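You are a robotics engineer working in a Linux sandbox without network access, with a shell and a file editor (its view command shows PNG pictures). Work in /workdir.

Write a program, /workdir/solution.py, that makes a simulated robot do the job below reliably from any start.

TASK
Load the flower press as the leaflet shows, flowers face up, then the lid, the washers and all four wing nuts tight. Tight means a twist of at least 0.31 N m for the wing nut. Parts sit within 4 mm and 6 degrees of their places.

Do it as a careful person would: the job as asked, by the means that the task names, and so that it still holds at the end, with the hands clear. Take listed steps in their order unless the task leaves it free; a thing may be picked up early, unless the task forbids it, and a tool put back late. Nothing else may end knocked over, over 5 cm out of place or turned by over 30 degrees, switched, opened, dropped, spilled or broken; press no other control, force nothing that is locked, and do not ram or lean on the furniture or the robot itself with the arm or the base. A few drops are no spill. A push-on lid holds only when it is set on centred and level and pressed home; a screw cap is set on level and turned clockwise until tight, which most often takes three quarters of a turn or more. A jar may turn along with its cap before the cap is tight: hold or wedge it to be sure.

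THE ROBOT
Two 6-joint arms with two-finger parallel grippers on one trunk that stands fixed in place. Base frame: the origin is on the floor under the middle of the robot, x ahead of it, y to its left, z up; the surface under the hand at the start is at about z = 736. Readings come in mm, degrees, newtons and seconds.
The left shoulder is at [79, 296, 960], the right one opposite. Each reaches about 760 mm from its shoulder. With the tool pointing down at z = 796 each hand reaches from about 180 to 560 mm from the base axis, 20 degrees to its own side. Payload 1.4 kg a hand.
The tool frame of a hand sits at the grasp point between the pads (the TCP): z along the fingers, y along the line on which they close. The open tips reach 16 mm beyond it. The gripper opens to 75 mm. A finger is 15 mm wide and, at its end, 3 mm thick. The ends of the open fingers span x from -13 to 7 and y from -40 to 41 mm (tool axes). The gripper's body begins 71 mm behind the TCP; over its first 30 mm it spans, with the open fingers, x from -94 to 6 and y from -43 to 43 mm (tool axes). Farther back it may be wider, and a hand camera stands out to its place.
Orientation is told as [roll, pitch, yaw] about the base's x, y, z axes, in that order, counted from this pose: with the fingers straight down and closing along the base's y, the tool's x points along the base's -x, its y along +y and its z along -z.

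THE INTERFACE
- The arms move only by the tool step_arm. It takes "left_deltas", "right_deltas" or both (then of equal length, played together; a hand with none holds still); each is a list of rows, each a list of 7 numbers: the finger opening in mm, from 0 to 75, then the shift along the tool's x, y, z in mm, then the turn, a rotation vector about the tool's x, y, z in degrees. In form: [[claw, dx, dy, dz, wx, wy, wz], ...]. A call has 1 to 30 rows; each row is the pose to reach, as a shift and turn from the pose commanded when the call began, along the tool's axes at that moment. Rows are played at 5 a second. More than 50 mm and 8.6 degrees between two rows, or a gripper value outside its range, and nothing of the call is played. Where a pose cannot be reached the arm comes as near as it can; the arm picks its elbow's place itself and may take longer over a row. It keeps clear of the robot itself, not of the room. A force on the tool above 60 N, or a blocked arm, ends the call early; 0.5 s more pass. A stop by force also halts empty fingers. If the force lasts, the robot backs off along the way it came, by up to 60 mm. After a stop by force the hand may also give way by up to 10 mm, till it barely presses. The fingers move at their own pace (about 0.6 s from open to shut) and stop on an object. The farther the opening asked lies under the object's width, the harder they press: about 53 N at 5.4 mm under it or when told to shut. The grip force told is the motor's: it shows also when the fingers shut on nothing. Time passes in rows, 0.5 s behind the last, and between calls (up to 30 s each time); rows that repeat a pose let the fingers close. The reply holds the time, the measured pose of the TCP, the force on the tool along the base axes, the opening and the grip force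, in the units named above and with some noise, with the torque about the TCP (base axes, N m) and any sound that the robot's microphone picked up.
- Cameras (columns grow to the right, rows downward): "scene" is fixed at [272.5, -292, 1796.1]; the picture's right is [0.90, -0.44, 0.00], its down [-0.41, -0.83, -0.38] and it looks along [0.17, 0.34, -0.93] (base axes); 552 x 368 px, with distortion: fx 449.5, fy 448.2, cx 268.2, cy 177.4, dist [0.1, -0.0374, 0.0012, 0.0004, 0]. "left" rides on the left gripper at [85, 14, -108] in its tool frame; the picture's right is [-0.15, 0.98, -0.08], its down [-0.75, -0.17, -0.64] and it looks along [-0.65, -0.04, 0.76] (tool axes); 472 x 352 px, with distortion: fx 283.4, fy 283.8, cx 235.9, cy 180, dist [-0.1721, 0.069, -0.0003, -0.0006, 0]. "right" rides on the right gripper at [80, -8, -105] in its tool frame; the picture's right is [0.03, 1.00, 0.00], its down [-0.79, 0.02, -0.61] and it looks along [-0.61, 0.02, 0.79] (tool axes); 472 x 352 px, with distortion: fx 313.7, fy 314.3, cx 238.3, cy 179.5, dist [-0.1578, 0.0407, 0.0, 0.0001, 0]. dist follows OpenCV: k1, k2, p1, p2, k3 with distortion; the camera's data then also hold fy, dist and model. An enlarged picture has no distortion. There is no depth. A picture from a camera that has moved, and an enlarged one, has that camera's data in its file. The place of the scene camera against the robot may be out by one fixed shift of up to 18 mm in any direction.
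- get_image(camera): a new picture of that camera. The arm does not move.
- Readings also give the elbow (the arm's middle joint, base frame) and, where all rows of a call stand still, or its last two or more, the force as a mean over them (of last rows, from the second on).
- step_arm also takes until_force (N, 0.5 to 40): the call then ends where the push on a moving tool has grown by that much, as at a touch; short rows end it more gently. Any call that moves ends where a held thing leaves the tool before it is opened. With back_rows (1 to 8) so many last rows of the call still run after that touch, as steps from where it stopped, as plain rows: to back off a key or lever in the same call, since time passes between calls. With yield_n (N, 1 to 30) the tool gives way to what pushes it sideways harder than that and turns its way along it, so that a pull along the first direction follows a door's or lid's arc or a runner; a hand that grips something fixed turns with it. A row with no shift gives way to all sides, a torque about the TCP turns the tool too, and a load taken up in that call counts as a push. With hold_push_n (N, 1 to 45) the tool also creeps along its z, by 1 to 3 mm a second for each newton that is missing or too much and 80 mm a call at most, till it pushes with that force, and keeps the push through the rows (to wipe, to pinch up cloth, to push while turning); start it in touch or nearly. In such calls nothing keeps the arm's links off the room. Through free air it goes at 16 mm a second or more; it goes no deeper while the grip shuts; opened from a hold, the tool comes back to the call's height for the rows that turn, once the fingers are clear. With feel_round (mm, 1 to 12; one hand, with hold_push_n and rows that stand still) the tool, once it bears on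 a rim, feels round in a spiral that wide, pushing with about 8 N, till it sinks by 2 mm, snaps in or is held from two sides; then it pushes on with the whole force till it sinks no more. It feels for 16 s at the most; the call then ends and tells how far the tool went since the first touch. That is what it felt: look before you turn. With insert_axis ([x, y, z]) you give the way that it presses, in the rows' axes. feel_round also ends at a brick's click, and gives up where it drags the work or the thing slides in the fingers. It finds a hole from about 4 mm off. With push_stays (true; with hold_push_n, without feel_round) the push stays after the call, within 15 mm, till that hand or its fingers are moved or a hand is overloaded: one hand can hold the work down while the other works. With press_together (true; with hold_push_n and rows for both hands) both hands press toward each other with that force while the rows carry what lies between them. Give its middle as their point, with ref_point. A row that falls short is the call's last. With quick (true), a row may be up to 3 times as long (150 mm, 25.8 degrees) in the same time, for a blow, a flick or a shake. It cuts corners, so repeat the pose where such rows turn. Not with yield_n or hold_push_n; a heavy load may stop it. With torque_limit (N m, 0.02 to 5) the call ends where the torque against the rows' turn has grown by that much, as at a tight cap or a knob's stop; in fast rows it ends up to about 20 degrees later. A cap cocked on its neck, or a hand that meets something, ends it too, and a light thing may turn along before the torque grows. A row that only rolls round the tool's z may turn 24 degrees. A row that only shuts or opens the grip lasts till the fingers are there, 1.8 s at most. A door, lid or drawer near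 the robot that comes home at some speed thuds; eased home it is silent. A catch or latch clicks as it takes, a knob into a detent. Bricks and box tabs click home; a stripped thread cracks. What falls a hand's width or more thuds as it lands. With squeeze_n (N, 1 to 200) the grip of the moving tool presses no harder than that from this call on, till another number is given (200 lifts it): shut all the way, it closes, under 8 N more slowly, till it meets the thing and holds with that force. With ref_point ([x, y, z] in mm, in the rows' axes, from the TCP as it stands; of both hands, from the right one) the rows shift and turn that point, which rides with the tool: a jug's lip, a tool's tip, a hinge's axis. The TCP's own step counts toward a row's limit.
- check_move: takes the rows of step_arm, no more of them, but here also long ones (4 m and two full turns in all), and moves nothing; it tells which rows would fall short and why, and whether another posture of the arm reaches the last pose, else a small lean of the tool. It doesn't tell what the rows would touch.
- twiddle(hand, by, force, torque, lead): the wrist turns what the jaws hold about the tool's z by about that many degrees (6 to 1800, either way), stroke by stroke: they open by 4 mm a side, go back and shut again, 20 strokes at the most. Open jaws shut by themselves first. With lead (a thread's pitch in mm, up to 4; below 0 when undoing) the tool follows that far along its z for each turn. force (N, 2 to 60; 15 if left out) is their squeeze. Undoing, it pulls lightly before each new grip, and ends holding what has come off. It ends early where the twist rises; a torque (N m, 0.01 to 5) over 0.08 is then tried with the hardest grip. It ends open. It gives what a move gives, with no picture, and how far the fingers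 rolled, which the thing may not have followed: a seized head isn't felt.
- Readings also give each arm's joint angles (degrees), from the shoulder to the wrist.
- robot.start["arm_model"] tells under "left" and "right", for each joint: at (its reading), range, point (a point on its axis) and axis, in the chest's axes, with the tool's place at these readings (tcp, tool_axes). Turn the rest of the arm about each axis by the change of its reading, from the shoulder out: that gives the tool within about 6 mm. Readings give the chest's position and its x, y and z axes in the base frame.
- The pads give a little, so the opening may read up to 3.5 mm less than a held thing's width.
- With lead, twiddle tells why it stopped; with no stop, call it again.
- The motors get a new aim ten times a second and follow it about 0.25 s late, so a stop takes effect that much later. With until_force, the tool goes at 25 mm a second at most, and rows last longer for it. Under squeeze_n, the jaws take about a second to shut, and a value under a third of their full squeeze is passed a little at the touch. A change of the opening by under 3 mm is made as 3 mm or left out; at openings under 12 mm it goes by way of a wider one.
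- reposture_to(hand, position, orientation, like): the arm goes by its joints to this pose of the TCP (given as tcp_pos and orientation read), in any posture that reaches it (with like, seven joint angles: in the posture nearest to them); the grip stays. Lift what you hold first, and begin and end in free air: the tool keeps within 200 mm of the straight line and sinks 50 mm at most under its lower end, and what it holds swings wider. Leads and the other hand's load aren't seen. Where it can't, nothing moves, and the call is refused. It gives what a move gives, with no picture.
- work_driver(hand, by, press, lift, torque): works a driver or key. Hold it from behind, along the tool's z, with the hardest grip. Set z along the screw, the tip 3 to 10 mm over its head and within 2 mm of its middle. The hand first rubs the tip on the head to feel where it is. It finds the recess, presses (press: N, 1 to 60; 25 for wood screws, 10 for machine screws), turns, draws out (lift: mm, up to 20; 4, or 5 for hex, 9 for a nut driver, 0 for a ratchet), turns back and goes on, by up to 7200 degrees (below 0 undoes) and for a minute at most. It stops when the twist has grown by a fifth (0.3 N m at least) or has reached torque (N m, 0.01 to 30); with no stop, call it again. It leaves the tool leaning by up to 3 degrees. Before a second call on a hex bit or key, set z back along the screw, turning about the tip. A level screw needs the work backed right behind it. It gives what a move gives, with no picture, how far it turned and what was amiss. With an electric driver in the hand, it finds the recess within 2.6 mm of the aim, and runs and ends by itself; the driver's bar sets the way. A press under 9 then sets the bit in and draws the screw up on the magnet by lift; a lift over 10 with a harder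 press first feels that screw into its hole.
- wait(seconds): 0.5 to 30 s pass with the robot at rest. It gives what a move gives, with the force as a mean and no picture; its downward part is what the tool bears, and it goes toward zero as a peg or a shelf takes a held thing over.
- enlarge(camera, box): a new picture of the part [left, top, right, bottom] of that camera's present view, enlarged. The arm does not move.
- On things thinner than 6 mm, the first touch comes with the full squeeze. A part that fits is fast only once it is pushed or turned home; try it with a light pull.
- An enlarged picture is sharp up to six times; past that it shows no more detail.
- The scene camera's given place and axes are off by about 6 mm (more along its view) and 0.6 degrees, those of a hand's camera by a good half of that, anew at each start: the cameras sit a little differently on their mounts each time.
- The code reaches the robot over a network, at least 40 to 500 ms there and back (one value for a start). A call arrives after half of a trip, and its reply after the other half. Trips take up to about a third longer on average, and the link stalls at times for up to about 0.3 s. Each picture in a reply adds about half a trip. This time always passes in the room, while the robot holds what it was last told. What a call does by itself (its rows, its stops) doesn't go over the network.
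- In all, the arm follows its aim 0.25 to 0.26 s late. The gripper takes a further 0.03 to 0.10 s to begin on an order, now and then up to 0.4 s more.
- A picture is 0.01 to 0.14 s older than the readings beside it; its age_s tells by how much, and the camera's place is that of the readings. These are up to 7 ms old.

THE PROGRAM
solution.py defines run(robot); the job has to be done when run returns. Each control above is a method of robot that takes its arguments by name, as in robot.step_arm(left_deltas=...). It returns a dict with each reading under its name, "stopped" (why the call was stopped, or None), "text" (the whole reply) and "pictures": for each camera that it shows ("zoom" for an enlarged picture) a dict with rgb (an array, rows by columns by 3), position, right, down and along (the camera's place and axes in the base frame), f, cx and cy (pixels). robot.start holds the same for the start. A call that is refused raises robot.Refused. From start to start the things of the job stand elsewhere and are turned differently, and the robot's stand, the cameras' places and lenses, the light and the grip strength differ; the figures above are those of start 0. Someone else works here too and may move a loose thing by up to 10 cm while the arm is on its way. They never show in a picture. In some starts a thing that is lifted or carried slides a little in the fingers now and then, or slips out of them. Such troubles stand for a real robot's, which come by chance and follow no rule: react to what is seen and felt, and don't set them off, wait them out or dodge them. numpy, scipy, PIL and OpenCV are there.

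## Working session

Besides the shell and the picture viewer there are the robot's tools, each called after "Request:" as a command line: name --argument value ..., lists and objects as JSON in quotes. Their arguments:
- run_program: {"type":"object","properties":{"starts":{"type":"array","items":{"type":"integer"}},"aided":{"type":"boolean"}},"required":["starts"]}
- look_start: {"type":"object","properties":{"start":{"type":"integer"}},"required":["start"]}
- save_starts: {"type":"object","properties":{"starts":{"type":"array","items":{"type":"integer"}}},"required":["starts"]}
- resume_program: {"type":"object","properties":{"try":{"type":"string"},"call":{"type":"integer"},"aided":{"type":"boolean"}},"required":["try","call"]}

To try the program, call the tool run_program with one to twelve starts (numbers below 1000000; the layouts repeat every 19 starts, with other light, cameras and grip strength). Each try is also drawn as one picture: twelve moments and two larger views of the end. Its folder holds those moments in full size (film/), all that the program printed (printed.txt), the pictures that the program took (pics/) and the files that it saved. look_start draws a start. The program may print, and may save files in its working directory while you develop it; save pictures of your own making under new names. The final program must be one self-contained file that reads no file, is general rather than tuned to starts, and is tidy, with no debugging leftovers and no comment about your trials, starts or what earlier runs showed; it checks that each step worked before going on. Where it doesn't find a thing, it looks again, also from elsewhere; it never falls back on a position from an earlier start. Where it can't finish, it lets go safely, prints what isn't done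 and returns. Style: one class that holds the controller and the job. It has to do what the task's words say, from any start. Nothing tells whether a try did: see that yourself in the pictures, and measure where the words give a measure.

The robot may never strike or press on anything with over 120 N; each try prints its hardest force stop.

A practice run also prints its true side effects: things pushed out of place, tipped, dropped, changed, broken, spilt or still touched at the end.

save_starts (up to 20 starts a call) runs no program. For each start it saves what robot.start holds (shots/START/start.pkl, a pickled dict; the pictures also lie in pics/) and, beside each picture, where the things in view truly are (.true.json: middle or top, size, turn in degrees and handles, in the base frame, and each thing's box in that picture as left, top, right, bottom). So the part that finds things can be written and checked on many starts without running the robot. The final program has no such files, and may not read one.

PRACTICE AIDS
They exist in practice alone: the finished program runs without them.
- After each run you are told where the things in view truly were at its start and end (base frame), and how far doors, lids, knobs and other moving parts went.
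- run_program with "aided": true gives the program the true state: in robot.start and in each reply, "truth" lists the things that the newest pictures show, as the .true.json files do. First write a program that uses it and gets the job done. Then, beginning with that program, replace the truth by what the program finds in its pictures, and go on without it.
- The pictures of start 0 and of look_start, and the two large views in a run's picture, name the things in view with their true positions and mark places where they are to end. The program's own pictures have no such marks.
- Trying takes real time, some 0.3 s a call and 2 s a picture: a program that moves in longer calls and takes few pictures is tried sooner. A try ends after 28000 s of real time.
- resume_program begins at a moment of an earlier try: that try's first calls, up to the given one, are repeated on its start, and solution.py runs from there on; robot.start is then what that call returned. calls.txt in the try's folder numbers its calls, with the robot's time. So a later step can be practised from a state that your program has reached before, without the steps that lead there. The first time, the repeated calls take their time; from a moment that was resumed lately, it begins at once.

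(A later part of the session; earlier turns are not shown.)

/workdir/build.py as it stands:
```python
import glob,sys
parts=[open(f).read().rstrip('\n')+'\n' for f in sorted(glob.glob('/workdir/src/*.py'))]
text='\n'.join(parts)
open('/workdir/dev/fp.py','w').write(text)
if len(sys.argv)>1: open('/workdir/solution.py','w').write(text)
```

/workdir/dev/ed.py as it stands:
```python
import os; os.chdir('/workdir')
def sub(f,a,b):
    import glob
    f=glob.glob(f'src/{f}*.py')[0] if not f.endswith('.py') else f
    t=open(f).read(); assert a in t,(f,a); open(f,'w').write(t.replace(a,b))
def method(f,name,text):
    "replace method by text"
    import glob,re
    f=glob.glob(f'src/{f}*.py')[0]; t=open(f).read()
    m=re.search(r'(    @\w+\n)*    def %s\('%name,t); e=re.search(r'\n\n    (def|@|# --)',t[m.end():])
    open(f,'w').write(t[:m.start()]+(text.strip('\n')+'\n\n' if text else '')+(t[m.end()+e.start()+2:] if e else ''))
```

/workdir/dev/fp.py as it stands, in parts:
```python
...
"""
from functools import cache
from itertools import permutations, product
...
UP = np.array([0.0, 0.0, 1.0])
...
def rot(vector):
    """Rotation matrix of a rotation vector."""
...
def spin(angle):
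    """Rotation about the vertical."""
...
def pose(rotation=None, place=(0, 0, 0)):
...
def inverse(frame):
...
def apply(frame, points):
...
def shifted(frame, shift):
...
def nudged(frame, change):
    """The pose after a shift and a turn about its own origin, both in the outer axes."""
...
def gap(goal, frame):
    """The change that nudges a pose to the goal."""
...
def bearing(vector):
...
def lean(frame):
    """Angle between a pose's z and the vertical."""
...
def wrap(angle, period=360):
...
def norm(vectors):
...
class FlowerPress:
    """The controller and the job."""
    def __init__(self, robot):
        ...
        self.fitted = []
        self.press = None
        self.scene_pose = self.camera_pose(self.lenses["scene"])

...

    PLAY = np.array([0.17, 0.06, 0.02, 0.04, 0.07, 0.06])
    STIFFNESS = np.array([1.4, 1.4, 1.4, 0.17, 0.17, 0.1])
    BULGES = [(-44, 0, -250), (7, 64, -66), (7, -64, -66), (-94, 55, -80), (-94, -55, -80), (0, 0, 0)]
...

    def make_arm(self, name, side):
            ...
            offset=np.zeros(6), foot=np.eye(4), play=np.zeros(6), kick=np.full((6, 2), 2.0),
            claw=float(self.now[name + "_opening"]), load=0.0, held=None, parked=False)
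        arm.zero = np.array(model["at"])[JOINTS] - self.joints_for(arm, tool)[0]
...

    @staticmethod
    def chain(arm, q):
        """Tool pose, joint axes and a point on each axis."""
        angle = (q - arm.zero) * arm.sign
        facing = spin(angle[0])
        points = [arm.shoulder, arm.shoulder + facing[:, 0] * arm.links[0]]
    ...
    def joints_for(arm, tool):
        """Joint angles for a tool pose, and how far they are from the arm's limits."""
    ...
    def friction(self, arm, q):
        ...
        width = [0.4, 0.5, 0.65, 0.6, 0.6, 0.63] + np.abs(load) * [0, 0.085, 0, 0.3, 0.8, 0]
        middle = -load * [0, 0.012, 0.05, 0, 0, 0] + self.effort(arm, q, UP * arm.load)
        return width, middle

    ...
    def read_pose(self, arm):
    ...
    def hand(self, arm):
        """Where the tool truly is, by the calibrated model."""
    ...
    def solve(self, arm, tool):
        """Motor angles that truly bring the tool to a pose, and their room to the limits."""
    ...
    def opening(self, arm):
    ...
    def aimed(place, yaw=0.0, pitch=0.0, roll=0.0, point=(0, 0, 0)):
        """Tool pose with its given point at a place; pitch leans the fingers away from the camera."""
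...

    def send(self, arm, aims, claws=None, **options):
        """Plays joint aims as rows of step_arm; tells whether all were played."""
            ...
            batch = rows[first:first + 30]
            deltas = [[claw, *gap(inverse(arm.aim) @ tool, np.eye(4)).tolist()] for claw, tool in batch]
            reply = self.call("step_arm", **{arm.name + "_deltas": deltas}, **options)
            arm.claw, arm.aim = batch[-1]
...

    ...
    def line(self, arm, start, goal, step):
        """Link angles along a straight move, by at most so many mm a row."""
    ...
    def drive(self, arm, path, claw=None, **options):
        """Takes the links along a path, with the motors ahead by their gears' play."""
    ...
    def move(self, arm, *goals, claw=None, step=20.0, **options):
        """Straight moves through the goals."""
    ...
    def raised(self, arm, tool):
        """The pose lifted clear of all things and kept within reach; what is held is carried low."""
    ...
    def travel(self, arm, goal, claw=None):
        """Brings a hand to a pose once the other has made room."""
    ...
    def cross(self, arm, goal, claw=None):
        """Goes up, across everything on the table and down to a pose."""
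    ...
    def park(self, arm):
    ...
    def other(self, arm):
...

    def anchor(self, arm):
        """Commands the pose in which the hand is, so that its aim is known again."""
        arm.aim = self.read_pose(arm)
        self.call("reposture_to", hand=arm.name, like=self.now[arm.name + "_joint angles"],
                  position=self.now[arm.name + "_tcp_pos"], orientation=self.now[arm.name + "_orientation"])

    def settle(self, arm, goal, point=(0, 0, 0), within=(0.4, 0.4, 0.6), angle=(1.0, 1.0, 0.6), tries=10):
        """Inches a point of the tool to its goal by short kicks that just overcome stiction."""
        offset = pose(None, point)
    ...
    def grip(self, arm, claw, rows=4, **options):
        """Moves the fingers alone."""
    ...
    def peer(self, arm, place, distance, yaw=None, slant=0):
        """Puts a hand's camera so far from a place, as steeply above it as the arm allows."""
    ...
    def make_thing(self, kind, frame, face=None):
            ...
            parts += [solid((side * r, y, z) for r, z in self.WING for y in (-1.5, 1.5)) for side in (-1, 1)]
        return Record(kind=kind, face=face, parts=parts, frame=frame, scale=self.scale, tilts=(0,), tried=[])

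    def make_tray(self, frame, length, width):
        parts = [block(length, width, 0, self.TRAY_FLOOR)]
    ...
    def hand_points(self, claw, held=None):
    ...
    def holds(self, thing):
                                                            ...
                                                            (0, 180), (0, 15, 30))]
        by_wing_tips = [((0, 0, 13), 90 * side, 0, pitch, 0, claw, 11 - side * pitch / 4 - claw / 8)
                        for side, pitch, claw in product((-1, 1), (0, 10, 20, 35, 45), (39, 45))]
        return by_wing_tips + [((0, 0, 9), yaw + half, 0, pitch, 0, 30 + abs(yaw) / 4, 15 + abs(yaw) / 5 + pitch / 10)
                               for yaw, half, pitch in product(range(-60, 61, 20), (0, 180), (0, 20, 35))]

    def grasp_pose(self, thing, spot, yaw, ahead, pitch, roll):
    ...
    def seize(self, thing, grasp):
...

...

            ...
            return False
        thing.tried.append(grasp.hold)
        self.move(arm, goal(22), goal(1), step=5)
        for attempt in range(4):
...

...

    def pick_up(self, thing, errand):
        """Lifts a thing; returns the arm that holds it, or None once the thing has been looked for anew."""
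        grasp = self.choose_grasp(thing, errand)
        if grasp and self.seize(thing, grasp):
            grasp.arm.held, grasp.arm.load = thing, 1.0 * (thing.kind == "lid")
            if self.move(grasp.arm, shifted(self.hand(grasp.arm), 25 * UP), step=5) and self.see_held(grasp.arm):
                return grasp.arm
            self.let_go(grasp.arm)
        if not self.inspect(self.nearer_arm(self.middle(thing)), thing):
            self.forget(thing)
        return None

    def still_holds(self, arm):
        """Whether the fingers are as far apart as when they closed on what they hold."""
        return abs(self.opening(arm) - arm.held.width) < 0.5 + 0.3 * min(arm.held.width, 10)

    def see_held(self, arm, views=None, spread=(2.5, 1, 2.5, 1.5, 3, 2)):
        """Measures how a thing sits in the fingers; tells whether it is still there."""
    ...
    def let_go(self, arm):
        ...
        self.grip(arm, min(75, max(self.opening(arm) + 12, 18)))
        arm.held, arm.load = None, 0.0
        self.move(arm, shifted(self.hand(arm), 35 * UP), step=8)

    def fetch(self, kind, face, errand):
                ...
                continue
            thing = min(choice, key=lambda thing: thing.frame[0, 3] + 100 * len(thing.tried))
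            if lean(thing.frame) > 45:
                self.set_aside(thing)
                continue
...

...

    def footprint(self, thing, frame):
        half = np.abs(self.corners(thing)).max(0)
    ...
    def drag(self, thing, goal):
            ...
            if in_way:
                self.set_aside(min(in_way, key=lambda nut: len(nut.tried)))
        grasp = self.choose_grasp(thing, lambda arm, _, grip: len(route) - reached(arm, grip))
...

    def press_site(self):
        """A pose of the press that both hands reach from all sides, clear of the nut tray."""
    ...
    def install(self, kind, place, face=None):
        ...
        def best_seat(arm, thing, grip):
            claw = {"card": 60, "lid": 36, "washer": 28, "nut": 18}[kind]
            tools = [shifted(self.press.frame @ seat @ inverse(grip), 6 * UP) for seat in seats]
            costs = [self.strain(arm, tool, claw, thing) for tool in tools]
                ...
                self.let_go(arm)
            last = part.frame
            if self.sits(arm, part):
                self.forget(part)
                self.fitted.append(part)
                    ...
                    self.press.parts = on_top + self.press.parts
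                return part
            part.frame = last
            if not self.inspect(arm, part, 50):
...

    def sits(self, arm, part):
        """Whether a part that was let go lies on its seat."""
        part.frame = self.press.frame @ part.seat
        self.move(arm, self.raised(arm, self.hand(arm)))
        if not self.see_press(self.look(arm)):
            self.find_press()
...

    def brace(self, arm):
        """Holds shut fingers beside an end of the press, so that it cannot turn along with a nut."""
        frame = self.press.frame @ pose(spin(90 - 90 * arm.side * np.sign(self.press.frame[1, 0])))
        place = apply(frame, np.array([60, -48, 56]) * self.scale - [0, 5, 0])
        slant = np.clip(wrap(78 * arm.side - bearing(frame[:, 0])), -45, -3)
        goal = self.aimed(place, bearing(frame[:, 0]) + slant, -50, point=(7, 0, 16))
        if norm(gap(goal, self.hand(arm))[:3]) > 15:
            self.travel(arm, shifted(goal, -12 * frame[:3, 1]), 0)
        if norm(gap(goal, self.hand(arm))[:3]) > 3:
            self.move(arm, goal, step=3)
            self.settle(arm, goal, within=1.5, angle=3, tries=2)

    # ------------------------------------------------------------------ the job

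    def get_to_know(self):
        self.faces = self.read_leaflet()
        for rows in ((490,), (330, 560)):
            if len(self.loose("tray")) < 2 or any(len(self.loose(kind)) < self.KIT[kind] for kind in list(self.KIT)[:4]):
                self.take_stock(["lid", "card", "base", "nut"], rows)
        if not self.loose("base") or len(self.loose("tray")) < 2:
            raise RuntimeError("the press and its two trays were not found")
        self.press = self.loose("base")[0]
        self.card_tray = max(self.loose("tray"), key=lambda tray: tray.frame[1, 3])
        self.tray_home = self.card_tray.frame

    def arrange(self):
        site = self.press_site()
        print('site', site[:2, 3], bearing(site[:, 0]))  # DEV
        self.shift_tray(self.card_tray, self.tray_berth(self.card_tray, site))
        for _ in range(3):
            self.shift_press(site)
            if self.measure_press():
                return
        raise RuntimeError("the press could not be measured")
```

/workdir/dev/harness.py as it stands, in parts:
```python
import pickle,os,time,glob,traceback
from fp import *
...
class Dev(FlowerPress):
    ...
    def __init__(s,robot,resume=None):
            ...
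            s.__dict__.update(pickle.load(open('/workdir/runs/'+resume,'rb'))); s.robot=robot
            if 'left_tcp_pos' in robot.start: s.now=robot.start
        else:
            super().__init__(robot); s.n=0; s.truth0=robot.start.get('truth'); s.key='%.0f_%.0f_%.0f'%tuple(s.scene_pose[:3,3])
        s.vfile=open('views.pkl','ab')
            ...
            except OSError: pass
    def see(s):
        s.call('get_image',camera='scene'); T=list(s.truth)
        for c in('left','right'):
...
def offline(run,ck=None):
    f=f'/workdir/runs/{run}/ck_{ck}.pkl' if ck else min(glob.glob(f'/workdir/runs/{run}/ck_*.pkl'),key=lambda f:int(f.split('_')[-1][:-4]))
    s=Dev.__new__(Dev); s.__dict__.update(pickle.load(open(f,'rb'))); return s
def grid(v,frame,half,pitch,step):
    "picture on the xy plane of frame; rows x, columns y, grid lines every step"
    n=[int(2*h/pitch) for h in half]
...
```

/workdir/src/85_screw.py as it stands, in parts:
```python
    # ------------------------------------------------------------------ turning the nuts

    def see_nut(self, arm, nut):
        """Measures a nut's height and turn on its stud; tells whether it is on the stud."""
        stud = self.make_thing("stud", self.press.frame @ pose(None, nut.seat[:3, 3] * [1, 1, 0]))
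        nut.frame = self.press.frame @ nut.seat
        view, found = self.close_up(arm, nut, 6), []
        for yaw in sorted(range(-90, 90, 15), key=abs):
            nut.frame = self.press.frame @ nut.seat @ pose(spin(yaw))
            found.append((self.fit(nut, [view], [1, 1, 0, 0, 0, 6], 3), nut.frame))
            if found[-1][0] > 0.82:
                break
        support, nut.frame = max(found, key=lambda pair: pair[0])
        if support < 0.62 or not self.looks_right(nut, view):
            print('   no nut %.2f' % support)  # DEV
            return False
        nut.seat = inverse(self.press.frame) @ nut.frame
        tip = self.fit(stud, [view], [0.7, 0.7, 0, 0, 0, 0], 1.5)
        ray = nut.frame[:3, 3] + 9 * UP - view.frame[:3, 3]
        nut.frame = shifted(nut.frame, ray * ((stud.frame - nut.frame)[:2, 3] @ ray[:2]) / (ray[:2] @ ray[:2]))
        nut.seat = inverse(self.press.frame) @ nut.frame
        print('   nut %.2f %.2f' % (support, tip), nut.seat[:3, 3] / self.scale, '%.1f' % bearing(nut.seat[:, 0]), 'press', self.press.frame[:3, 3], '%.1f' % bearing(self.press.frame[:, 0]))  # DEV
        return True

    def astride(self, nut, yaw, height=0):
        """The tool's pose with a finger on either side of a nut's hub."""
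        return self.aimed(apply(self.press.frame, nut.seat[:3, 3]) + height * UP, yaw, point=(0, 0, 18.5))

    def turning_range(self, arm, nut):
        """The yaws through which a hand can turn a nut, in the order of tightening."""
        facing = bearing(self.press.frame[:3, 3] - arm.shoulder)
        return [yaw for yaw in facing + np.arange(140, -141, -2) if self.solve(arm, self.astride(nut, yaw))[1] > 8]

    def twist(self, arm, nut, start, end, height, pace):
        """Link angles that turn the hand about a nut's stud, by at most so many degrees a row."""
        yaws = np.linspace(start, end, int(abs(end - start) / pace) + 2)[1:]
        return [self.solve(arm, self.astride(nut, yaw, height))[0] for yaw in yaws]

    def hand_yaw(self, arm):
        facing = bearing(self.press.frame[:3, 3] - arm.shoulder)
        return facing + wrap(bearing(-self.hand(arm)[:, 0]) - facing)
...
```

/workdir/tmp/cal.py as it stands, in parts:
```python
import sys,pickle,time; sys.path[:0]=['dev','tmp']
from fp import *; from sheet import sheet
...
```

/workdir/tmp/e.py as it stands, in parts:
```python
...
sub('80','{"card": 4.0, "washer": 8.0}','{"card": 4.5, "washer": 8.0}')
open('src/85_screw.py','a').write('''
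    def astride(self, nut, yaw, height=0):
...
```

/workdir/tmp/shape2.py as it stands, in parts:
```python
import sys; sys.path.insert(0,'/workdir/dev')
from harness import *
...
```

```bash
cd /workdir && cp -r src /tmp/src_bak5 && python3 - <<'E'
import sys; sys.path.insert(0,'/workdir/dev')
from ed import *
# wrench load
sub('10','0.17, 0.17, 0.1])','0.17, 0.17, 0.15])')
sub('10','load=0.0, held','load=np.zeros(6), held')
sub('10','self.effort(arm, q, UP * arm.load)','self.effort(arm, q, arm.load)')
method('10','effort','''
    def effort(self, arm, q, load):
        """The lead of the joints' aims with which the tool exerts a force and a torque."""
        tool, axes, points = self.chain(arm, q)
        return (np.cross(axes, tool[:3, 3] - points) @ load[:3] / 1000 + axes @ load[3:]) / self.STIFFNESS
''')
sub('20','''            deltas = [[claw, *gap(inverse(arm.aim) @ tool, np.eye(4)).tolist()] for claw, tool in batch]
''','''            deltas = [self.row(arm, claw, tool) for claw, tool in batch]
''')
sub('20','''    def send(self,''','''    @staticmethod
    def row(arm, claw, tool):
        return [claw, *gap(inverse(arm.aim) @ tool, np.eye(4)).tolist()]

    def send(self,''')
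method('20','anchor','''
    def anchor(self, arm):
        """Commands the pose in which the hand is, so that its aim is known again."""
        arm.aim = self.read_pose(arm)
        with suppress(self.robot.Refused):
            self.call("reposture_to", hand=arm.name, like=self.now[arm.name + "_joint angles"],
                      position=self.now[arm.name + "_tcp_pos"], orientation=self.now[arm.name + "_orientation"])
''')
sub('00','from functools','from contextlib import suppress\nfrom functools')
sub('00','''        self.press = None
''','''        self.faces = []
        self.press = self.card_tray = self.tray_home = None
''')
sub('60','''        by_wing_tips = [((0, 0, 13), 90 * side, 0, pitch, 0, claw, 11 - side * pitch / 4 - claw / 8)
                        for side, pitch, claw in product((-1, 1), (0, 10, 20, 35, 45), (39, 45))]
        return by_wing_tips + [((0, 0, 9), yaw + half, 0, pitch, 0, 30 + abs(yaw) / 4, 15 + abs(yaw) / 5 + pitch / 10)
                               for yaw, half, pitch in product(range(-60, 61, 20), (0, 180), (0, 20, 35))]
''','''        to_stand_up = [(90, pitch, (45 - pitch) / 5) for pitch in (27, 36, 45) if lean(thing.frame) - pitch < 77]
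        to_lay_better = [(yaw, pitch, 9 + pitch / 10) for yaw, pitch in product((-90, 90), (0, 20, 35))]
        by_wing_tips = [((0, 0, 13), yaw, 0, pitch, 0, claw, cost + (claw < 45))
                        for (yaw, pitch, cost), claw in product(to_stand_up + to_lay_better, (39, 45))]
        return by_wing_tips + [((0, 0, 9), yaw + half, 0, pitch, 0, 30 + abs(yaw) / 4, 18 + abs(yaw) / 5 + pitch / 10)
                               for yaw, half, pitch in product(range(-60, 61, 20), (0, 180), (0, 20, 35))]
''')
method('60','pick_up','''
    def pick_up(self, thing, errand):
        """Lifts a thing; returns the arm that holds it, or None once the thing has been looked for anew."""
        grasp = self.choose_grasp(thing, errand)
        thing.tried.append(grasp and grasp.hold)
        if grasp and self.seize(thing, grasp):
            arm = grasp.arm
            arm.held, arm.load = thing, np.r_[UP * (thing.kind == "lid"), 0, 0, 0]
            if self.move(arm, shifted(self.hand(arm), 25 * UP), step=5) and self.see_held(arm):
                return arm
            if self.opening(arm) > 1.2:
                self.move(arm, shifted(thing.taken_at, 2 * UP), step=5)
            self.let_go(arm)
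        if not self.inspect(self.nearer_arm(self.middle(thing)), thing):
            self.forget(thing)
        return None
''')
sub('60','''        thing.tried.append(grasp.hold)
        self.move(arm, goal(22)''','''        self.move(arm, goal(22)''')
sub('60',"arm.held, arm.load = None, 0.0","arm.held, arm.load = None, np.zeros(6)")
sub('70','''        if grasp and self.seize(thing, grasp):
''','''        thing.tried.append(grasp and grasp.hold)
        if grasp and self.seize(thing, grasp):
''')
sub('70',"self.set_aside(min(in_way, key=lambda nut: len(nut.tried)))","self.set_aside(min(in_way, key=lambda nut: len(nut.tried)), swept)")
sub('60',"key=lambda thing: thing.frame[0, 3] + 100 * len(thing.tried))","key=lambda thing: thing.frame[0, 3] + 3 * lean(thing.frame) + 150 * len(thing.tried))")
method('60','set_aside','''
    def set_aside(self, nut, reserved=()):
        """Puts a nut on a free spot near the robot, as nearly upright as the hand can turn it."""
        arm = self.pick_up(nut, lambda arm, *_: 5 * (arm is self.left))
        if arm:
            nut.tried = []
            self.put_down(arm, self.berth(arm, nut, reserved))

    def berth(self, arm, nut, reserved):
        """The tool's pose for setting a nut down; should it stay on its side, the next grasp can stand it up."""
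        def placed(tilt, yaw=0, spot=np.zeros(3)):
            return self.resting(nut, spin(yaw) @ rot([tilt, 0, 0]), spot) @ inverse(nut.grip)

        def drop(tilt):
            return max(0.0, -apply(placed(tilt), self.hand_points(44))[:, 2].min())

        def awkward(tilt):
            return max(0, placed(tilt)[2, 0] - 0.56, abs(placed(tilt)[2, 1]) - 0.2, drop(tilt) / 40 - 0.1)

        tilt = min((0, 10, 20, 28, 35, 41, 96, 118), key=awkward)
        spots = np.array(list(product(range(220, 420, 20), range(-380, 400, 20), [self.table + drop(tilt) + 0.5])))
        room = np.min([self.outside(other, spots) for other in (*self.others(nut), *reserved)], axis=0)
        stretch = np.abs(norm((spots - arm.shoulder)[:, :2]) - 290)
        merit = np.minimum(room, 55) - (stretch / 35) ** 2 - 25 * (spots[:, 1] > -130)
        choices = []
        for rank, spot in enumerate(spots[np.argsort(-merit)[:40:2]]):
            for yaw in range(0, 360, 15):
                cost = rank / 5 + self.strain(arm, placed(tilt, yaw, spot), 44, nut)
                if tilt > 30 and cost < self.BARRED:
                    cost += min(self.strain(arm, self.aimed(spot + 15 * UP, yaw + 90, 45), 45, nut), 50)
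                choices.append((cost, placed(tilt, yaw, spot)))
            if min(cost for cost, _ in choices) < rank + 8:
                break
        print('  berth', tilt, '%.1f' % drop(tilt), rank, *[(c, t[:3, 3], bearing(-t[:, 0])) for c, t in [min(choices, key=lambda pair: pair[0])]])  # DEV
        return min(choices, key=lambda pair: pair[0])[1]
''')
sub('80',"6 * UP) for seat in seats]","7 * UP) for seat in seats]")
sub('80','''            last = part.frame
            if self.sits(arm, part):
''','''            last = part.frame
            if any(self.sits(arm, part, yaw) for yaw in (None, 0, 90)):
''')
sub('80','''    def sits(self, arm, part):
        """Whether a part that was let go lies on its seat."""
        part.frame = self.press.frame @ part.seat
        self.move(arm, self.raised(arm, self.hand(arm)))
''','''    def sits(self, arm, part, yaw):
        """Whether a part that was let go lies on its seat, seen from where the hand is or with it at a yaw."""
        part.frame = self.press.frame @ part.seat
        if yaw is None:
            self.move(arm, self.raised(arm, self.hand(arm)))
        else:
            self.peer(arm, self.middle(part), 240, yaw, 24)
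''')
open('src/85_screw.py','w').write('''    # ------------------------------------------------------------------ turning the nuts

    # Heights of a nut when set on its stud, just short of its washer and home; the read twist to stop at, in N m.
    STARTED, SNUG, HOME, TIGHT = 65.0, 60.3, 59.0, 0.62

    def see_nut(self, arm, nut):
        """Measures a nut's height and turn on its stud; tells whether it is on the stud."""
        stud = self.make_thing("stud", self.press.frame @ pose(None, nut.seat[:3, 3] * [1, 1, 0]))
        nut.frame = self.press.frame @ nut.seat
        view, found = self.close_up(arm, nut, 6), []
        for yaw in sorted(range(-90, 90, 15), key=abs):
            nut.frame = self.press.frame @ nut.seat @ pose(spin(yaw))
            found.append((self.fit(nut, [view], [1, 1, 0, 0, 0, 6], 3), nut.frame))
            if found[-1][0] > 0.82:
                break
        support, nut.frame = max(found, key=lambda pair: pair[0])
        if support < 0.68 or not self.looks_right(nut, view):
            print('   no nut %.2f' % support)  # DEV
            return False
        tip = self.fit(stud, [view], [0.7, 0.7, 0, 0, 0, 0], 1.5)
        ray = nut.frame[:3, 3] + 9 * UP - view.frame[:3, 3]
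        nut.frame = shifted(nut.frame, ray * ((stud.frame - nut.frame)[:2, 3] @ ray[:2]) / (ray[:2] @ ray[:2]))
        seat = inverse(self.press.frame) @ nut.frame
        print('   nut %.2f %.2f' % (support, tip), seat[:3, 3] / self.scale, '%.1f' % bearing(seat[:, 0]), 'press', self.press.frame[:3, 3], '%.1f' % bearing(self.press.frame[:, 0]), self.n)  # DEV
        if norm(self.STUDS * self.scale - seat[:2, 3]).min() > 3:
            return False
        nut.seat = seat
        return True

    def astride(self, nut, yaw, height=0):
        """The tool's pose with a finger on either side of a nut's hub."""
        return self.aimed(apply(self.press.frame, nut.seat[:3, 3]) + height * UP, yaw, point=(0, 0, 18.5))

    def stroke(self, arm, nut, room):
        """The yaws at which a hand begins and ends a stroke, with so much room left to its joints' limits."""
        yaws = bearing(self.press.frame[:3, 3] - arm.shoulder) + np.arange(135, -136, -3)
        yaws = [yaw for yaw in yaws if self.solve(arm, self.astride(nut, yaw))[1] > room]
        if len(yaws) < 60:
            raise RuntimeError("the press has got out of the hands' reach")
        return yaws[0] - (yaws[0] - bearing((self.press.frame @ nut.seat)[:, 0])) % 180, yaws[-1]

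    def wind(self, arm, start, goal, pace):
        """Link angles along a straight move in which the hand turns the way that its wrist allows."""
        facing = bearing(goal[:3, 3] - arm.shoulder)
        turn = wrap(bearing(-start[:, 0]) - facing) - wrap(bearing(-goal[:, 0]) - facing)
        back = np.r_[(start - goal)[:3, 3], 0, 0, turn]
        shares = np.linspace(1, 0, int(np.abs(back).max() / pace) + 2)[1:]
        return [self.solve(arm, nudged(goal, back * share))[0] for share in shares]

    def hover(self, arm, nut, braced):
        """Winds the open hand back above a nut and measures both press and nut from there."""
        for _ in range(6):
            if braced:
                self.brace(self.other(arm))
            elif not self.other(arm).parked:
                self.park(self.other(arm))
            here, above = self.hand(arm), self.astride(nut, self.stroke(arm, nut, 14)[0], 20)
            if norm(gap(above, here)[:2]) < 75 and lean(here) > 170:
                lifted = shifted(here, UP * (above - here)[2, 3])
                self.drive(arm, self.line(arm, here, lifted, 10) + self.wind(arm, lifted, above, 20), 42)
            else:
                self.cross(arm, above, 42)
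            if not (self.see_press(self.look(arm)) and self.see_nut(arm, nut)):
                self.find_press()
                self.shift_press(self.turning_site())
            elif norm(gap(self.astride(nut, self.stroke(arm, nut, 4)[0], 20), above) / [1, 1, 1, 2, 2, 2]) < 8:
                return
            elif norm(gap(self.astride(nut, self.stroke(arm, nut, 14)[0], 20), above)) < 8:
                return
        raise RuntimeError("a wing nut is not to be seen on its stud")
''')
E
```

```text
(no output)
```

```bash
cd /workdir && python3 - <<'E'
import sys; sys.path.insert(0,'/workdir/dev')
from ed import *
method('85','stroke','''
    def stroke(self, arm, nut):
        """The yaws at which a hand begins and ends a stroke on a nut."""
        yaws = bearing(self.press.frame[:3, 3] - arm.shoulder) + np.arange(135, -136, -3)
        yaws = [yaw for yaw in yaws if self.solve(arm, self.astride(nut, yaw))[1] > 8]
        if len(yaws) < 30:
            raise RuntimeError("the press has got out of the hands' reach")
        return yaws[0] - (yaws[0] - bearing((self.press.frame @ nut.seat)[:, 0])) % 180, yaws[-1]
''')
method('85','hover','''
    def brace(self, arm):
        """Holds shut fingers beside an end of the press, so that it cannot turn along with a nut."""
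        frame = self.press.frame @ pose(spin(90 - 90 * arm.side * np.sign(self.press.frame[1, 0])))
        place = apply(frame, np.array([58, -48, 56]) * self.scale - [0, 4.5, 0])
        slant = np.clip(wrap(78 * arm.side - bearing(frame[:, 0])), -45, -3)
        goal = self.aimed(place, bearing(frame[:, 0]) + slant, -50, point=(7, 0, 16))
        if norm(gap(goal, self.hand(arm))[:3]) > 15:
            self.travel(arm, shifted(goal, -12 * frame[:3, 1]), 0)
        if norm(gap(goal, self.hand(arm))[:3]) > 3:
            self.move(arm, goal, step=3)

    def hover(self, arm, nut, braced):
        """Winds the open hand back above a nut and looks; returns the next stroke, or None if no nut is there."""
        for _ in range(6):
            if braced:
                self.brace(self.other(arm))
            elif not self.other(arm).parked:
                self.park(self.other(arm))
            first, last = self.stroke(arm, nut)
            here, above = self.hand(arm), self.astride(nut, first, 20)
            if norm(gap(above, here)[:2]) < 75 and lean(here) > 170:
                lifted = shifted(here, UP * (above - here)[2, 3])
                self.drive(arm, self.line(arm, here, lifted, 10) + self.wind(arm, lifted, above, 20), 42)
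            else:
                self.cross(arm, above, 42)
            if not (self.see_press(self.look(arm)) and self.see_nut(arm, nut)):
                self.find_press()
                self.shift_press(self.press_site(*self.FOR_TURNING))
                continue
            first += wrap(bearing(nut.frame[:, 0]) - first, 180)
            goal = self.astride(nut, first, 20)
            if norm(gap(goal, above)) < 12 and self.solve(arm, goal)[1] > 2:
                return first, last
        self.fitted = [part for part in self.fitted if part is not nut]
        return None

    def take_hub(self, arm, nut, yaw):
        self.move(arm, self.astride(nut, yaw, 17), self.astride(nut, yaw), step=6)
        self.settle(arm, self.astride(nut, yaw), (0, 0, 14), within=1.0, angle=2, tries=3)
        print('  hub', self.grip(arm, 0, squeeze_n=200), '%.0f' % yaw, self.n)  # DEV
        # FINAL self.grip(arm, 0, squeeze_n=200)

    def turn_to(self, arm, nut, yaw, pace):
        """Turns the gripped nut until the hand is at a yaw; returns the twist that is felt then."""
        self.drive(arm, self.wind(arm, self.hand(arm), self.astride(nut, yaw), pace))
        nut.seat = pose(spin(yaw - bearing(self.press.frame[:, 0])), nut.seat[:3, 3])
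        print('   turned %.0f' % yaw, gap(self.astride(nut, yaw), self.hand(arm)), self.opening(arm), self.ft(arm), self.hand(self.other(arm))[:2, 3])  # DEV
        return self.now[arm.name + "_ft_torque"][2]

    def run_down(self, arm, nut):
        """Screws a nut down until it is about to meet its washer."""
        for _ in range(30):
            stroke = self.hover(arm, nut, braced=False)
            if not stroke or nut.seat[2, 3] < self.SNUG * self.scale:
                return
            self.take_hub(arm, nut, stroke[0])
            twist = self.turn_to(arm, nut, stroke[1], 13)
            self.grip(arm, 42, 2)
            if twist > 0.22:
                return
        raise RuntimeError("a wing nut does not go down its stud")

    def lean_in(self, arm, twist):
        """Lets the hand on a nut and the one that braces take up a twist together."""
        push = self.press.frame[:3, 1] * arm.side * np.sign(self.press.frame[1, 0]) * twist / 0.12
        rows = {}
        for each, load in ((arm, np.r_[push, -twist * UP]), (self.other(arm), np.r_[-push, 0, 0, 0])):
            q = self.joints_for(each, each.aim)[0] + self.effort(each, each.q, load - each.load)
            aim = self.chain(each, np.clip(q, *(each.range + [0.3, -0.3]).T))[0]
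            rows[each.name + "_deltas"] = [self.row(each, each.claw, aim)]
            each.aim, each.load = aim, load
        if self.call("step_arm", quick=True, **rows)["stopped"]:
            for each in self.arms:
                self.anchor(each)

    def tighten(self, arm, nut):
        """Turns a nut on, in ever shorter steps, until its twist is well past what counts as tight."""
        twist = 0.0
        for _ in range(16):
            stroke = self.hover(arm, nut, braced=True)
            if not stroke:
                return
            if twist > self.TIGHT:
                nut.tight = nut.seat[2, 3] < (self.HOME + 1.5) * self.scale
                if nut.tight:
                    return
                twist = 0.0
            yaw, last = stroke
            self.take_hub(arm, nut, yaw)
            while yaw > last and twist <= self.TIGHT:
                if twist - 0.2 > -arm.load[5]:
                    self.lean_in(arm, twist - 0.12)
                yaw = max(last, yaw - np.clip(80 * (self.TIGHT - twist), 7, 45))
                twist = self.turn_to(arm, nut, yaw, 7)
            self.lean_in(arm, 0.0)
            self.grip(arm, 42, 2)
        raise RuntimeError("a wing nut does not get tight")
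''')
sub('35','tilts=(0,), tried=[])\n\n    def make_tray','tilts=(0,), tried=[],\n                      tight=False)\n\n    def make_tray')
method('70','press_site','''
    def press_site(self, ahead, turn):
        """A pose of the press, about so far ahead and turned so, that both hands reach, clear of the nut tray."""
        fixed = [thing for thing in self.things if thing.kind in ("tray", "lid") and thing is not self.card_tray]
        choices = []
        for x, y, yaw in product(range(-30, 10, 5), range(-60, 130, 10), (-10, 0, 7)):
            site = pose(spin(turn + yaw), [ahead + x, y, self.table])
            room = min(self.outside(thing, self.footprint(self.press, site)).min() for thing in fixed)
            choices.append((2 * abs(x) + abs(y + 10) + 2 * abs(yaw) + 8 * max(22 - room, 0), site))
        return min(choices, key=lambda pair: pair[0])[1]
''')
sub('70','''    def footprint(''','''    # How far ahead the press stands, and how it is turned.
    FOR_LOADING, FOR_TURNING = (340, 55), (360, 110)

    def footprint(''')
sub('90','self.press_site()','self.press_site(*self.FOR_LOADING)')
t=open('src/90_job.py').read()
open('src/90_job.py','w').write(t+'''
    def load_cards(self):
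        for number, face in enumerate(self.faces):
            if number >= len(self.on_press("card")):
                self.install("card", (0, 0, self.BOARD + number * self.CARD), face)
        self.shift_tray(self.card_tray, self.tray_home)

    def on_press(self, kind):
        return [part for part in self.fitted if part.kind == kind]

    def fill_studs(self, kind, height):
        """Sets a part of a kind on each stud that has none."""
        for stud in self.STUDS:
            if all(norm(part.seat[:2, 3] - stud) > 20 for part in self.on_press(kind)):
                self.install(kind, (*stud, height))

    def close_press(self):
        stack = self.BOARD + len(self.faces) * self.CARD
        if not self.on_press("lid"):  # DEV
          self.install("lid", (0, 0, stack))  # DEV
        # FINAL self.install("lid", (0, 0, stack))
        self.fill_studs("washer", stack + self.LID)

    def nuts_of(self, arm):
        """The nuts on a hand's half of the press that are not yet tight."""
        return [nut for nut in self.on_press("nut")
                if nut.seat[0, 3] * self.press.frame[1, 0] * arm.side > 0 and not nut.tight]

    def fasten(self):
        """Sets the nuts on, runs them all down and then tightens them."""
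        for _ in range(3):
            self.fill_studs("nut", self.STARTED)
            site = self.press_site(*self.FOR_TURNING)
            self.shift_press(site)
            for work, arm in ((self.run_down, self.right), (self.run_down, self.left),
                              (self.tighten, self.left), (self.tighten, self.right)):
                for nut in self.nuts_of(arm):
                    self.shift_press(site)
                    work(arm, nut)
                    self.mark(work.__name__)  # DEV
            if sum(nut.tight for nut in self.on_press("nut")) == len(self.STUDS):
                return
        raise RuntimeError("a wing nut does not stay on its stud")

    def withdraw(self):
        """Sets down what is still held and takes both hands clear."""
        for arm in sorted(self.arms, key=lambda arm: (arm.held is not None, -lean(self.hand(arm)))):
            if arm.held:
                self.put_down(arm, arm.held.taken_at)
            elif arm.claw == 0 and self.opening(arm) > 1.2:
                self.let_go(arm)
            self.park(arm)

    def do_job(self):
        steps = [(self.calibrate, "measuring the arms"), (self.get_to_know, "finding the parts"),
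                 (self.arrange, "bringing the work within reach"), (self.load_cards, "stacking the cards"),
                 (self.close_press, "putting on the lid and the washers"), (self.fasten, "tightening the wing nuts")]
        try:
            while steps:
                steps[0][0]()
                steps.pop(0)
            print("The press is loaded and its four wing nuts are tight.")
        except (RuntimeError, ValueError, self.robot.Refused) as trouble:
            print(f"Stopped because {trouble}. Not done: {', '.join(name for _, name in steps)}.")
        with suppress(self.robot.Refused):
            self.withdraw()


def run(robot):
    FlowerPress(robot).do_job()
''')
sub('80','''                return part
            part.frame = last''','''                self.mark(face or kind)  # DEV
                return
            part.frame = last''')
open('build.py','w').write('''import glob,sys,re
parts=[open(f).read().rstrip('\\n')+'\\n' for f in sorted(glob.glob('/workdir/src/*.py'))]
text='\\n'.join(parts)
open('/workdir/dev/fp.py','w').write(text)
final=''.join(l.replace('# FINAL ','') for l in text.splitlines(True) if not l.rstrip().endswith('# DEV'))
compile(final,'final','exec'); open('/workdir/dev/final.py','w').write(final)
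if len(sys.argv)>1: open('/workdir/solution.py','w').write(final)
''')
sub('dev/harness.py','''            if 'left_tcp_pos' in robot.start: s.now=robot.start
''','''            if 'left_tcp_pos' in robot.start: s.now=robot.start
            for a in s.arms: a.load=np.zeros(6)+a.load*(np.ndim(a.load)>0)
''')
sub('dev/harness.py','''    def see(s):
''','''    def job(s,first=0,last=6):
        try:
            for f in [s.calibrate,s.get_to_know,s.arrange,s.load_cards,s.close_press,s.fasten][first:last]: f(); s.mark('STEP '+f.__name__)
            s.withdraw(); print('SUCCESS')
        except Exception: traceback.print_exc(file=sys.stdout); s.mark('fail')
    def see(s):
''')
sub('dev/harness.py','import pickle,','import sys,pickle,')
sub('dev/harness.py',"s.__dict__.update(pickle.load(open(f,'rb'))); return s","s.__dict__.update(pickle.load(open(f,'rb')))\n    for a in s.arms: a.load=np.zeros(6)\n    return s")
E
python3 build.py; ls cache | wc -l
cat > tmp/a.py <<'E'
import sys; sys.path.insert(0,'dev')
from harness import *
s=offline('024_start0',1095)
rng=np.random.default_rng(0)
N=s.loose('nut')
for n in N: n.tried=[]
def test(n):
    t=time.time(); g=s.choose_grasp(n,lambda arm,*_:5*(arm is s.left)); t1=time.time()
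    if g:
        n.grip=inverse(s.grasp_pose(n,*g.hold))@n.frame; s.berth(g.arm,n,())
    print('      lean %.0f yaw %.0f  %.1f %.1f s'%(lean(n.frame),bearing(n.frame[:,0]),t1-t,time.time()-t1))
for n in N: test(n)
n=N[0]
for k in range(14):
    n.frame=s.resting(n,spin(rng.uniform(0,360))@rot([rng.choice([96,118]),0,0]),np.array([rng.uniform(280,400),rng.uniform(-390,-130),s.table])); test(n)
n.frame=s.resting(n,spin(10)@rot([96,0,0]),np.array([350,190,s.table])); test(n)
E
python3 tmp/a.py
```

```text
5
grasp nut [ 387.83 -200.09  741.7 ] ('right', [(0, 0, 13), 90, 0, 45, 0], 45, '8.7')
  berth 41 0.0 1 (np.float64(8.539705953201935), array([ 340.06, -385.25,  759.19]), -89.74949865649411)
      lean 116 yaw -60  0.0 0.1 s
grasp nut [ 317.01 -186.15  742.62] ('right', [(0, 0, 13), 90, 0, 0, 0], 45, '14.1')
  berth 96 1.1 0 (np.float64(7.6075761090211085), array([ 339.91, -376.  ,  753.14]), -90.00000000000001)
      lean 95 yaw -63  0.0 0.0 s
grasp nut [ 450.1  -285.73  742.86] ('right', [(0, 0, 13), -90, 0, 0, 0], 45, '13.7')
  berth 41 0.0 19 (np.float64(53.07969866151946), array([ 339.63, -377.74,  757.24]), -89.99999999999997)
      lean 94 yaw 86  0.0 0.3 s
grasp nut [ 443.81 -194.48  748.54] ('right', [(0, 0, 6.5), 0, 14, 0, 0], 18, '5.4')
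  berth 0 0.0 0 (2.8, array([ 354.64, -380.08,  759.08]), 0.0023783645360564228)
      lean 1 yaw -11  0.0 0.0 s
grasp nut [ 287.08 -387.92  741.76] ('right', [(0, 0, 13), 90, 0, 0, 0], 45, '13.7')
  berth 96 2.5 0 (np.float64(6.6823828202125055), array([ 340.  , -380.67,  756.06]), -89.99999999999999)
      lean 118 yaw -131  0.0 0.0 s
grasp nut [ 390.68 -230.73  742.62] ('right', [(0, 0, 13), 90, 0, 36, 0], 45, '8.2')
  berth 28 0.0 0 (2.8, array([ 340.  , -376.27,  759.08]), 90.00000000000001)
      lean 96 yaw -67  0.0 0.0 s
grasp nut [ 391.45 -178.19  741.76] ('right', [(0, 0, 13), 90, 0, 45, 0], 45, '6.6')
  berth 41 0.0 1 (np.float64(8.539705953201935), array([ 340.  , -385.61,  758.82]), -90.00000000000001)
      lean 118 yaw -97  0.0 0.1 s
grasp nut [ 382.87 -382.56  741.76] ('right', [(0, 0, 13), -90, 0, 0, 0], 45, '13.6')
  berth 96 0.3 3 (np.float64(10.106601968137698), array([ 342.08, -378.3 ,  754.3 ]), -120.00000000000001)
      lean 118 yaw 1  0.0 0.1 s
grasp nut [ 382.82 -249.53  741.76] ('right', [(0, 0, 13), 90, 0, 0, 0], 45, '13.6')
  berth 96 2.5 0 (np.float64(6.682382820212656), array([ 340.  , -380.67,  756.06]), -90.00000000000001)
      lean 118 yaw -97  0.0 0.0 s
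grasp nut [ 329.92 -383.82  742.62] ('right', [(0, 0, 13), -90, 0, 0, 0], 45, '13.6')
  berth 41 2.4 19 (np.float64(53.97114189470912), array([ 340.  , -377.23,  759.65]), -90.0)
      lean 96 yaw 108  0.0 0.3 s
grasp nut [ 355.35 -227.68  742.62] ('right', [(0, 0, 13), -90, 0, 0, 0], 45, '13.6')
  berth 41 2.4 19 (np.float64(53.97114189470912), array([ 340.  , -377.23,  759.65]), -90.00000000000001)
      lean 96 yaw 45  0.0 0.3 s
grasp nut [ 397.45 -137.16  741.76] ('right', [(0, 0, 9), 0, 0, 0, 0], 30.0, '24.1')
  berth 118 0.4 1 (np.float64(8.768133367602472), array([ 342.24, -378.81,  752.73]), -30.00000000000003)
      lean 118 yaw 138  0.0 0.1 s
grasp nut [ 363.44 -290.26  741.76] ('right', [(0, 0, 13), 90, 0, 0, 0], 45, '13.6')
  berth 96 2.5 0 (np.float64(6.6823828202125055), array([ 340.  , -380.67,  756.06]), -90.00000000000001)
      lean 118 yaw -113  0.0 0.0 s
grasp nut [ 364.41 -251.19  741.76] ('right', [(0, 0, 13), -90, 0, 0, 0], 45, '13.6')
  berth 96 0.3 3 (np.float64(10.106601968137698), array([ 342.08, -378.3 ,  754.3 ]), -120.00000000000001)
      lean 118 yaw 49  0.0 0.1 s
grasp nut [ 385.66 -148.61  742.62] ('right', [(0, 0, 13), -90, 0, 20, 0], 45, '16.1')
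  berth 96 0.7 2 (np.float64(9.26176830059833), array([ 341.03, -380.12,  754.26]), -120.00000000000004)
      lean 96 yaw 112  0.0 0.1 s
grasp nut [ 346.35 -308.64  742.62] ('right', [(0, 0, 13), -90, 0, 0, 0], 45, '13.6')
  berth 41 2.4 19 (np.float64(53.97114189470912), array([ 340.  , -377.23,  759.65]), -89.99999999999997)
      lean 96 yaw 129  0.0 0.3 s
grasp nut [ 329.04 -160.29  741.76] ('right', [(0, 0, 9), 180, 0, 0, 0], 30.0, '22.6')
  berth 118 0.4 1 (np.float64(8.581854336376423), array([ 340.5 , -378.62,  752.73]), -3.295651248818598e-14)
      lean 118 yaw -146  0.1 0.1 s
grasp nut [ 354.6  -367.72  742.62] ('right', [(0, 0, 13), -90, 0, 0, 0], 45, '13.6')
  berth 41 2.4 19 (np.float64(53.97114189470912), array([ 340.  , -377.23,  759.65]), -89.99999999999999)
      lean 96 yaw 82  0.0 0.3 s
grasp nut [349.42 190.24 742.62] ('right', [(0, 0, 13), 90, 0, 27, 0], 45, '9.4')
  berth 35 0.0 1 (np.float64(8.539705953201935), array([ 340.  , -383.45,  759.22]), -90.00000000000001)
      lean 96 yaw 10  0.0 0.1 s
```

```bash
cd /workdir && ls && wc -l src/*.py
```

```text
build.py
cache
dev
old_cache
pics
runs
shots
solution.py
src
start0
tmp
   128 src/00_head.py
   129 src/10_arm.py
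   177 src/20_motion.py
    82 src/30_camera.py
   120 src/35_shapes.py
   210 src/40_calibrate.py
   146 src/50_fit.py
    46 src/52_leaflet.py
   197 src/55_find.py
   233 src/60_hands.py
   119 src/70_arrange.py
   165 src/80_load.py
   147 src/85_screw.py
    92 src/90_job.py
  1991 total
```

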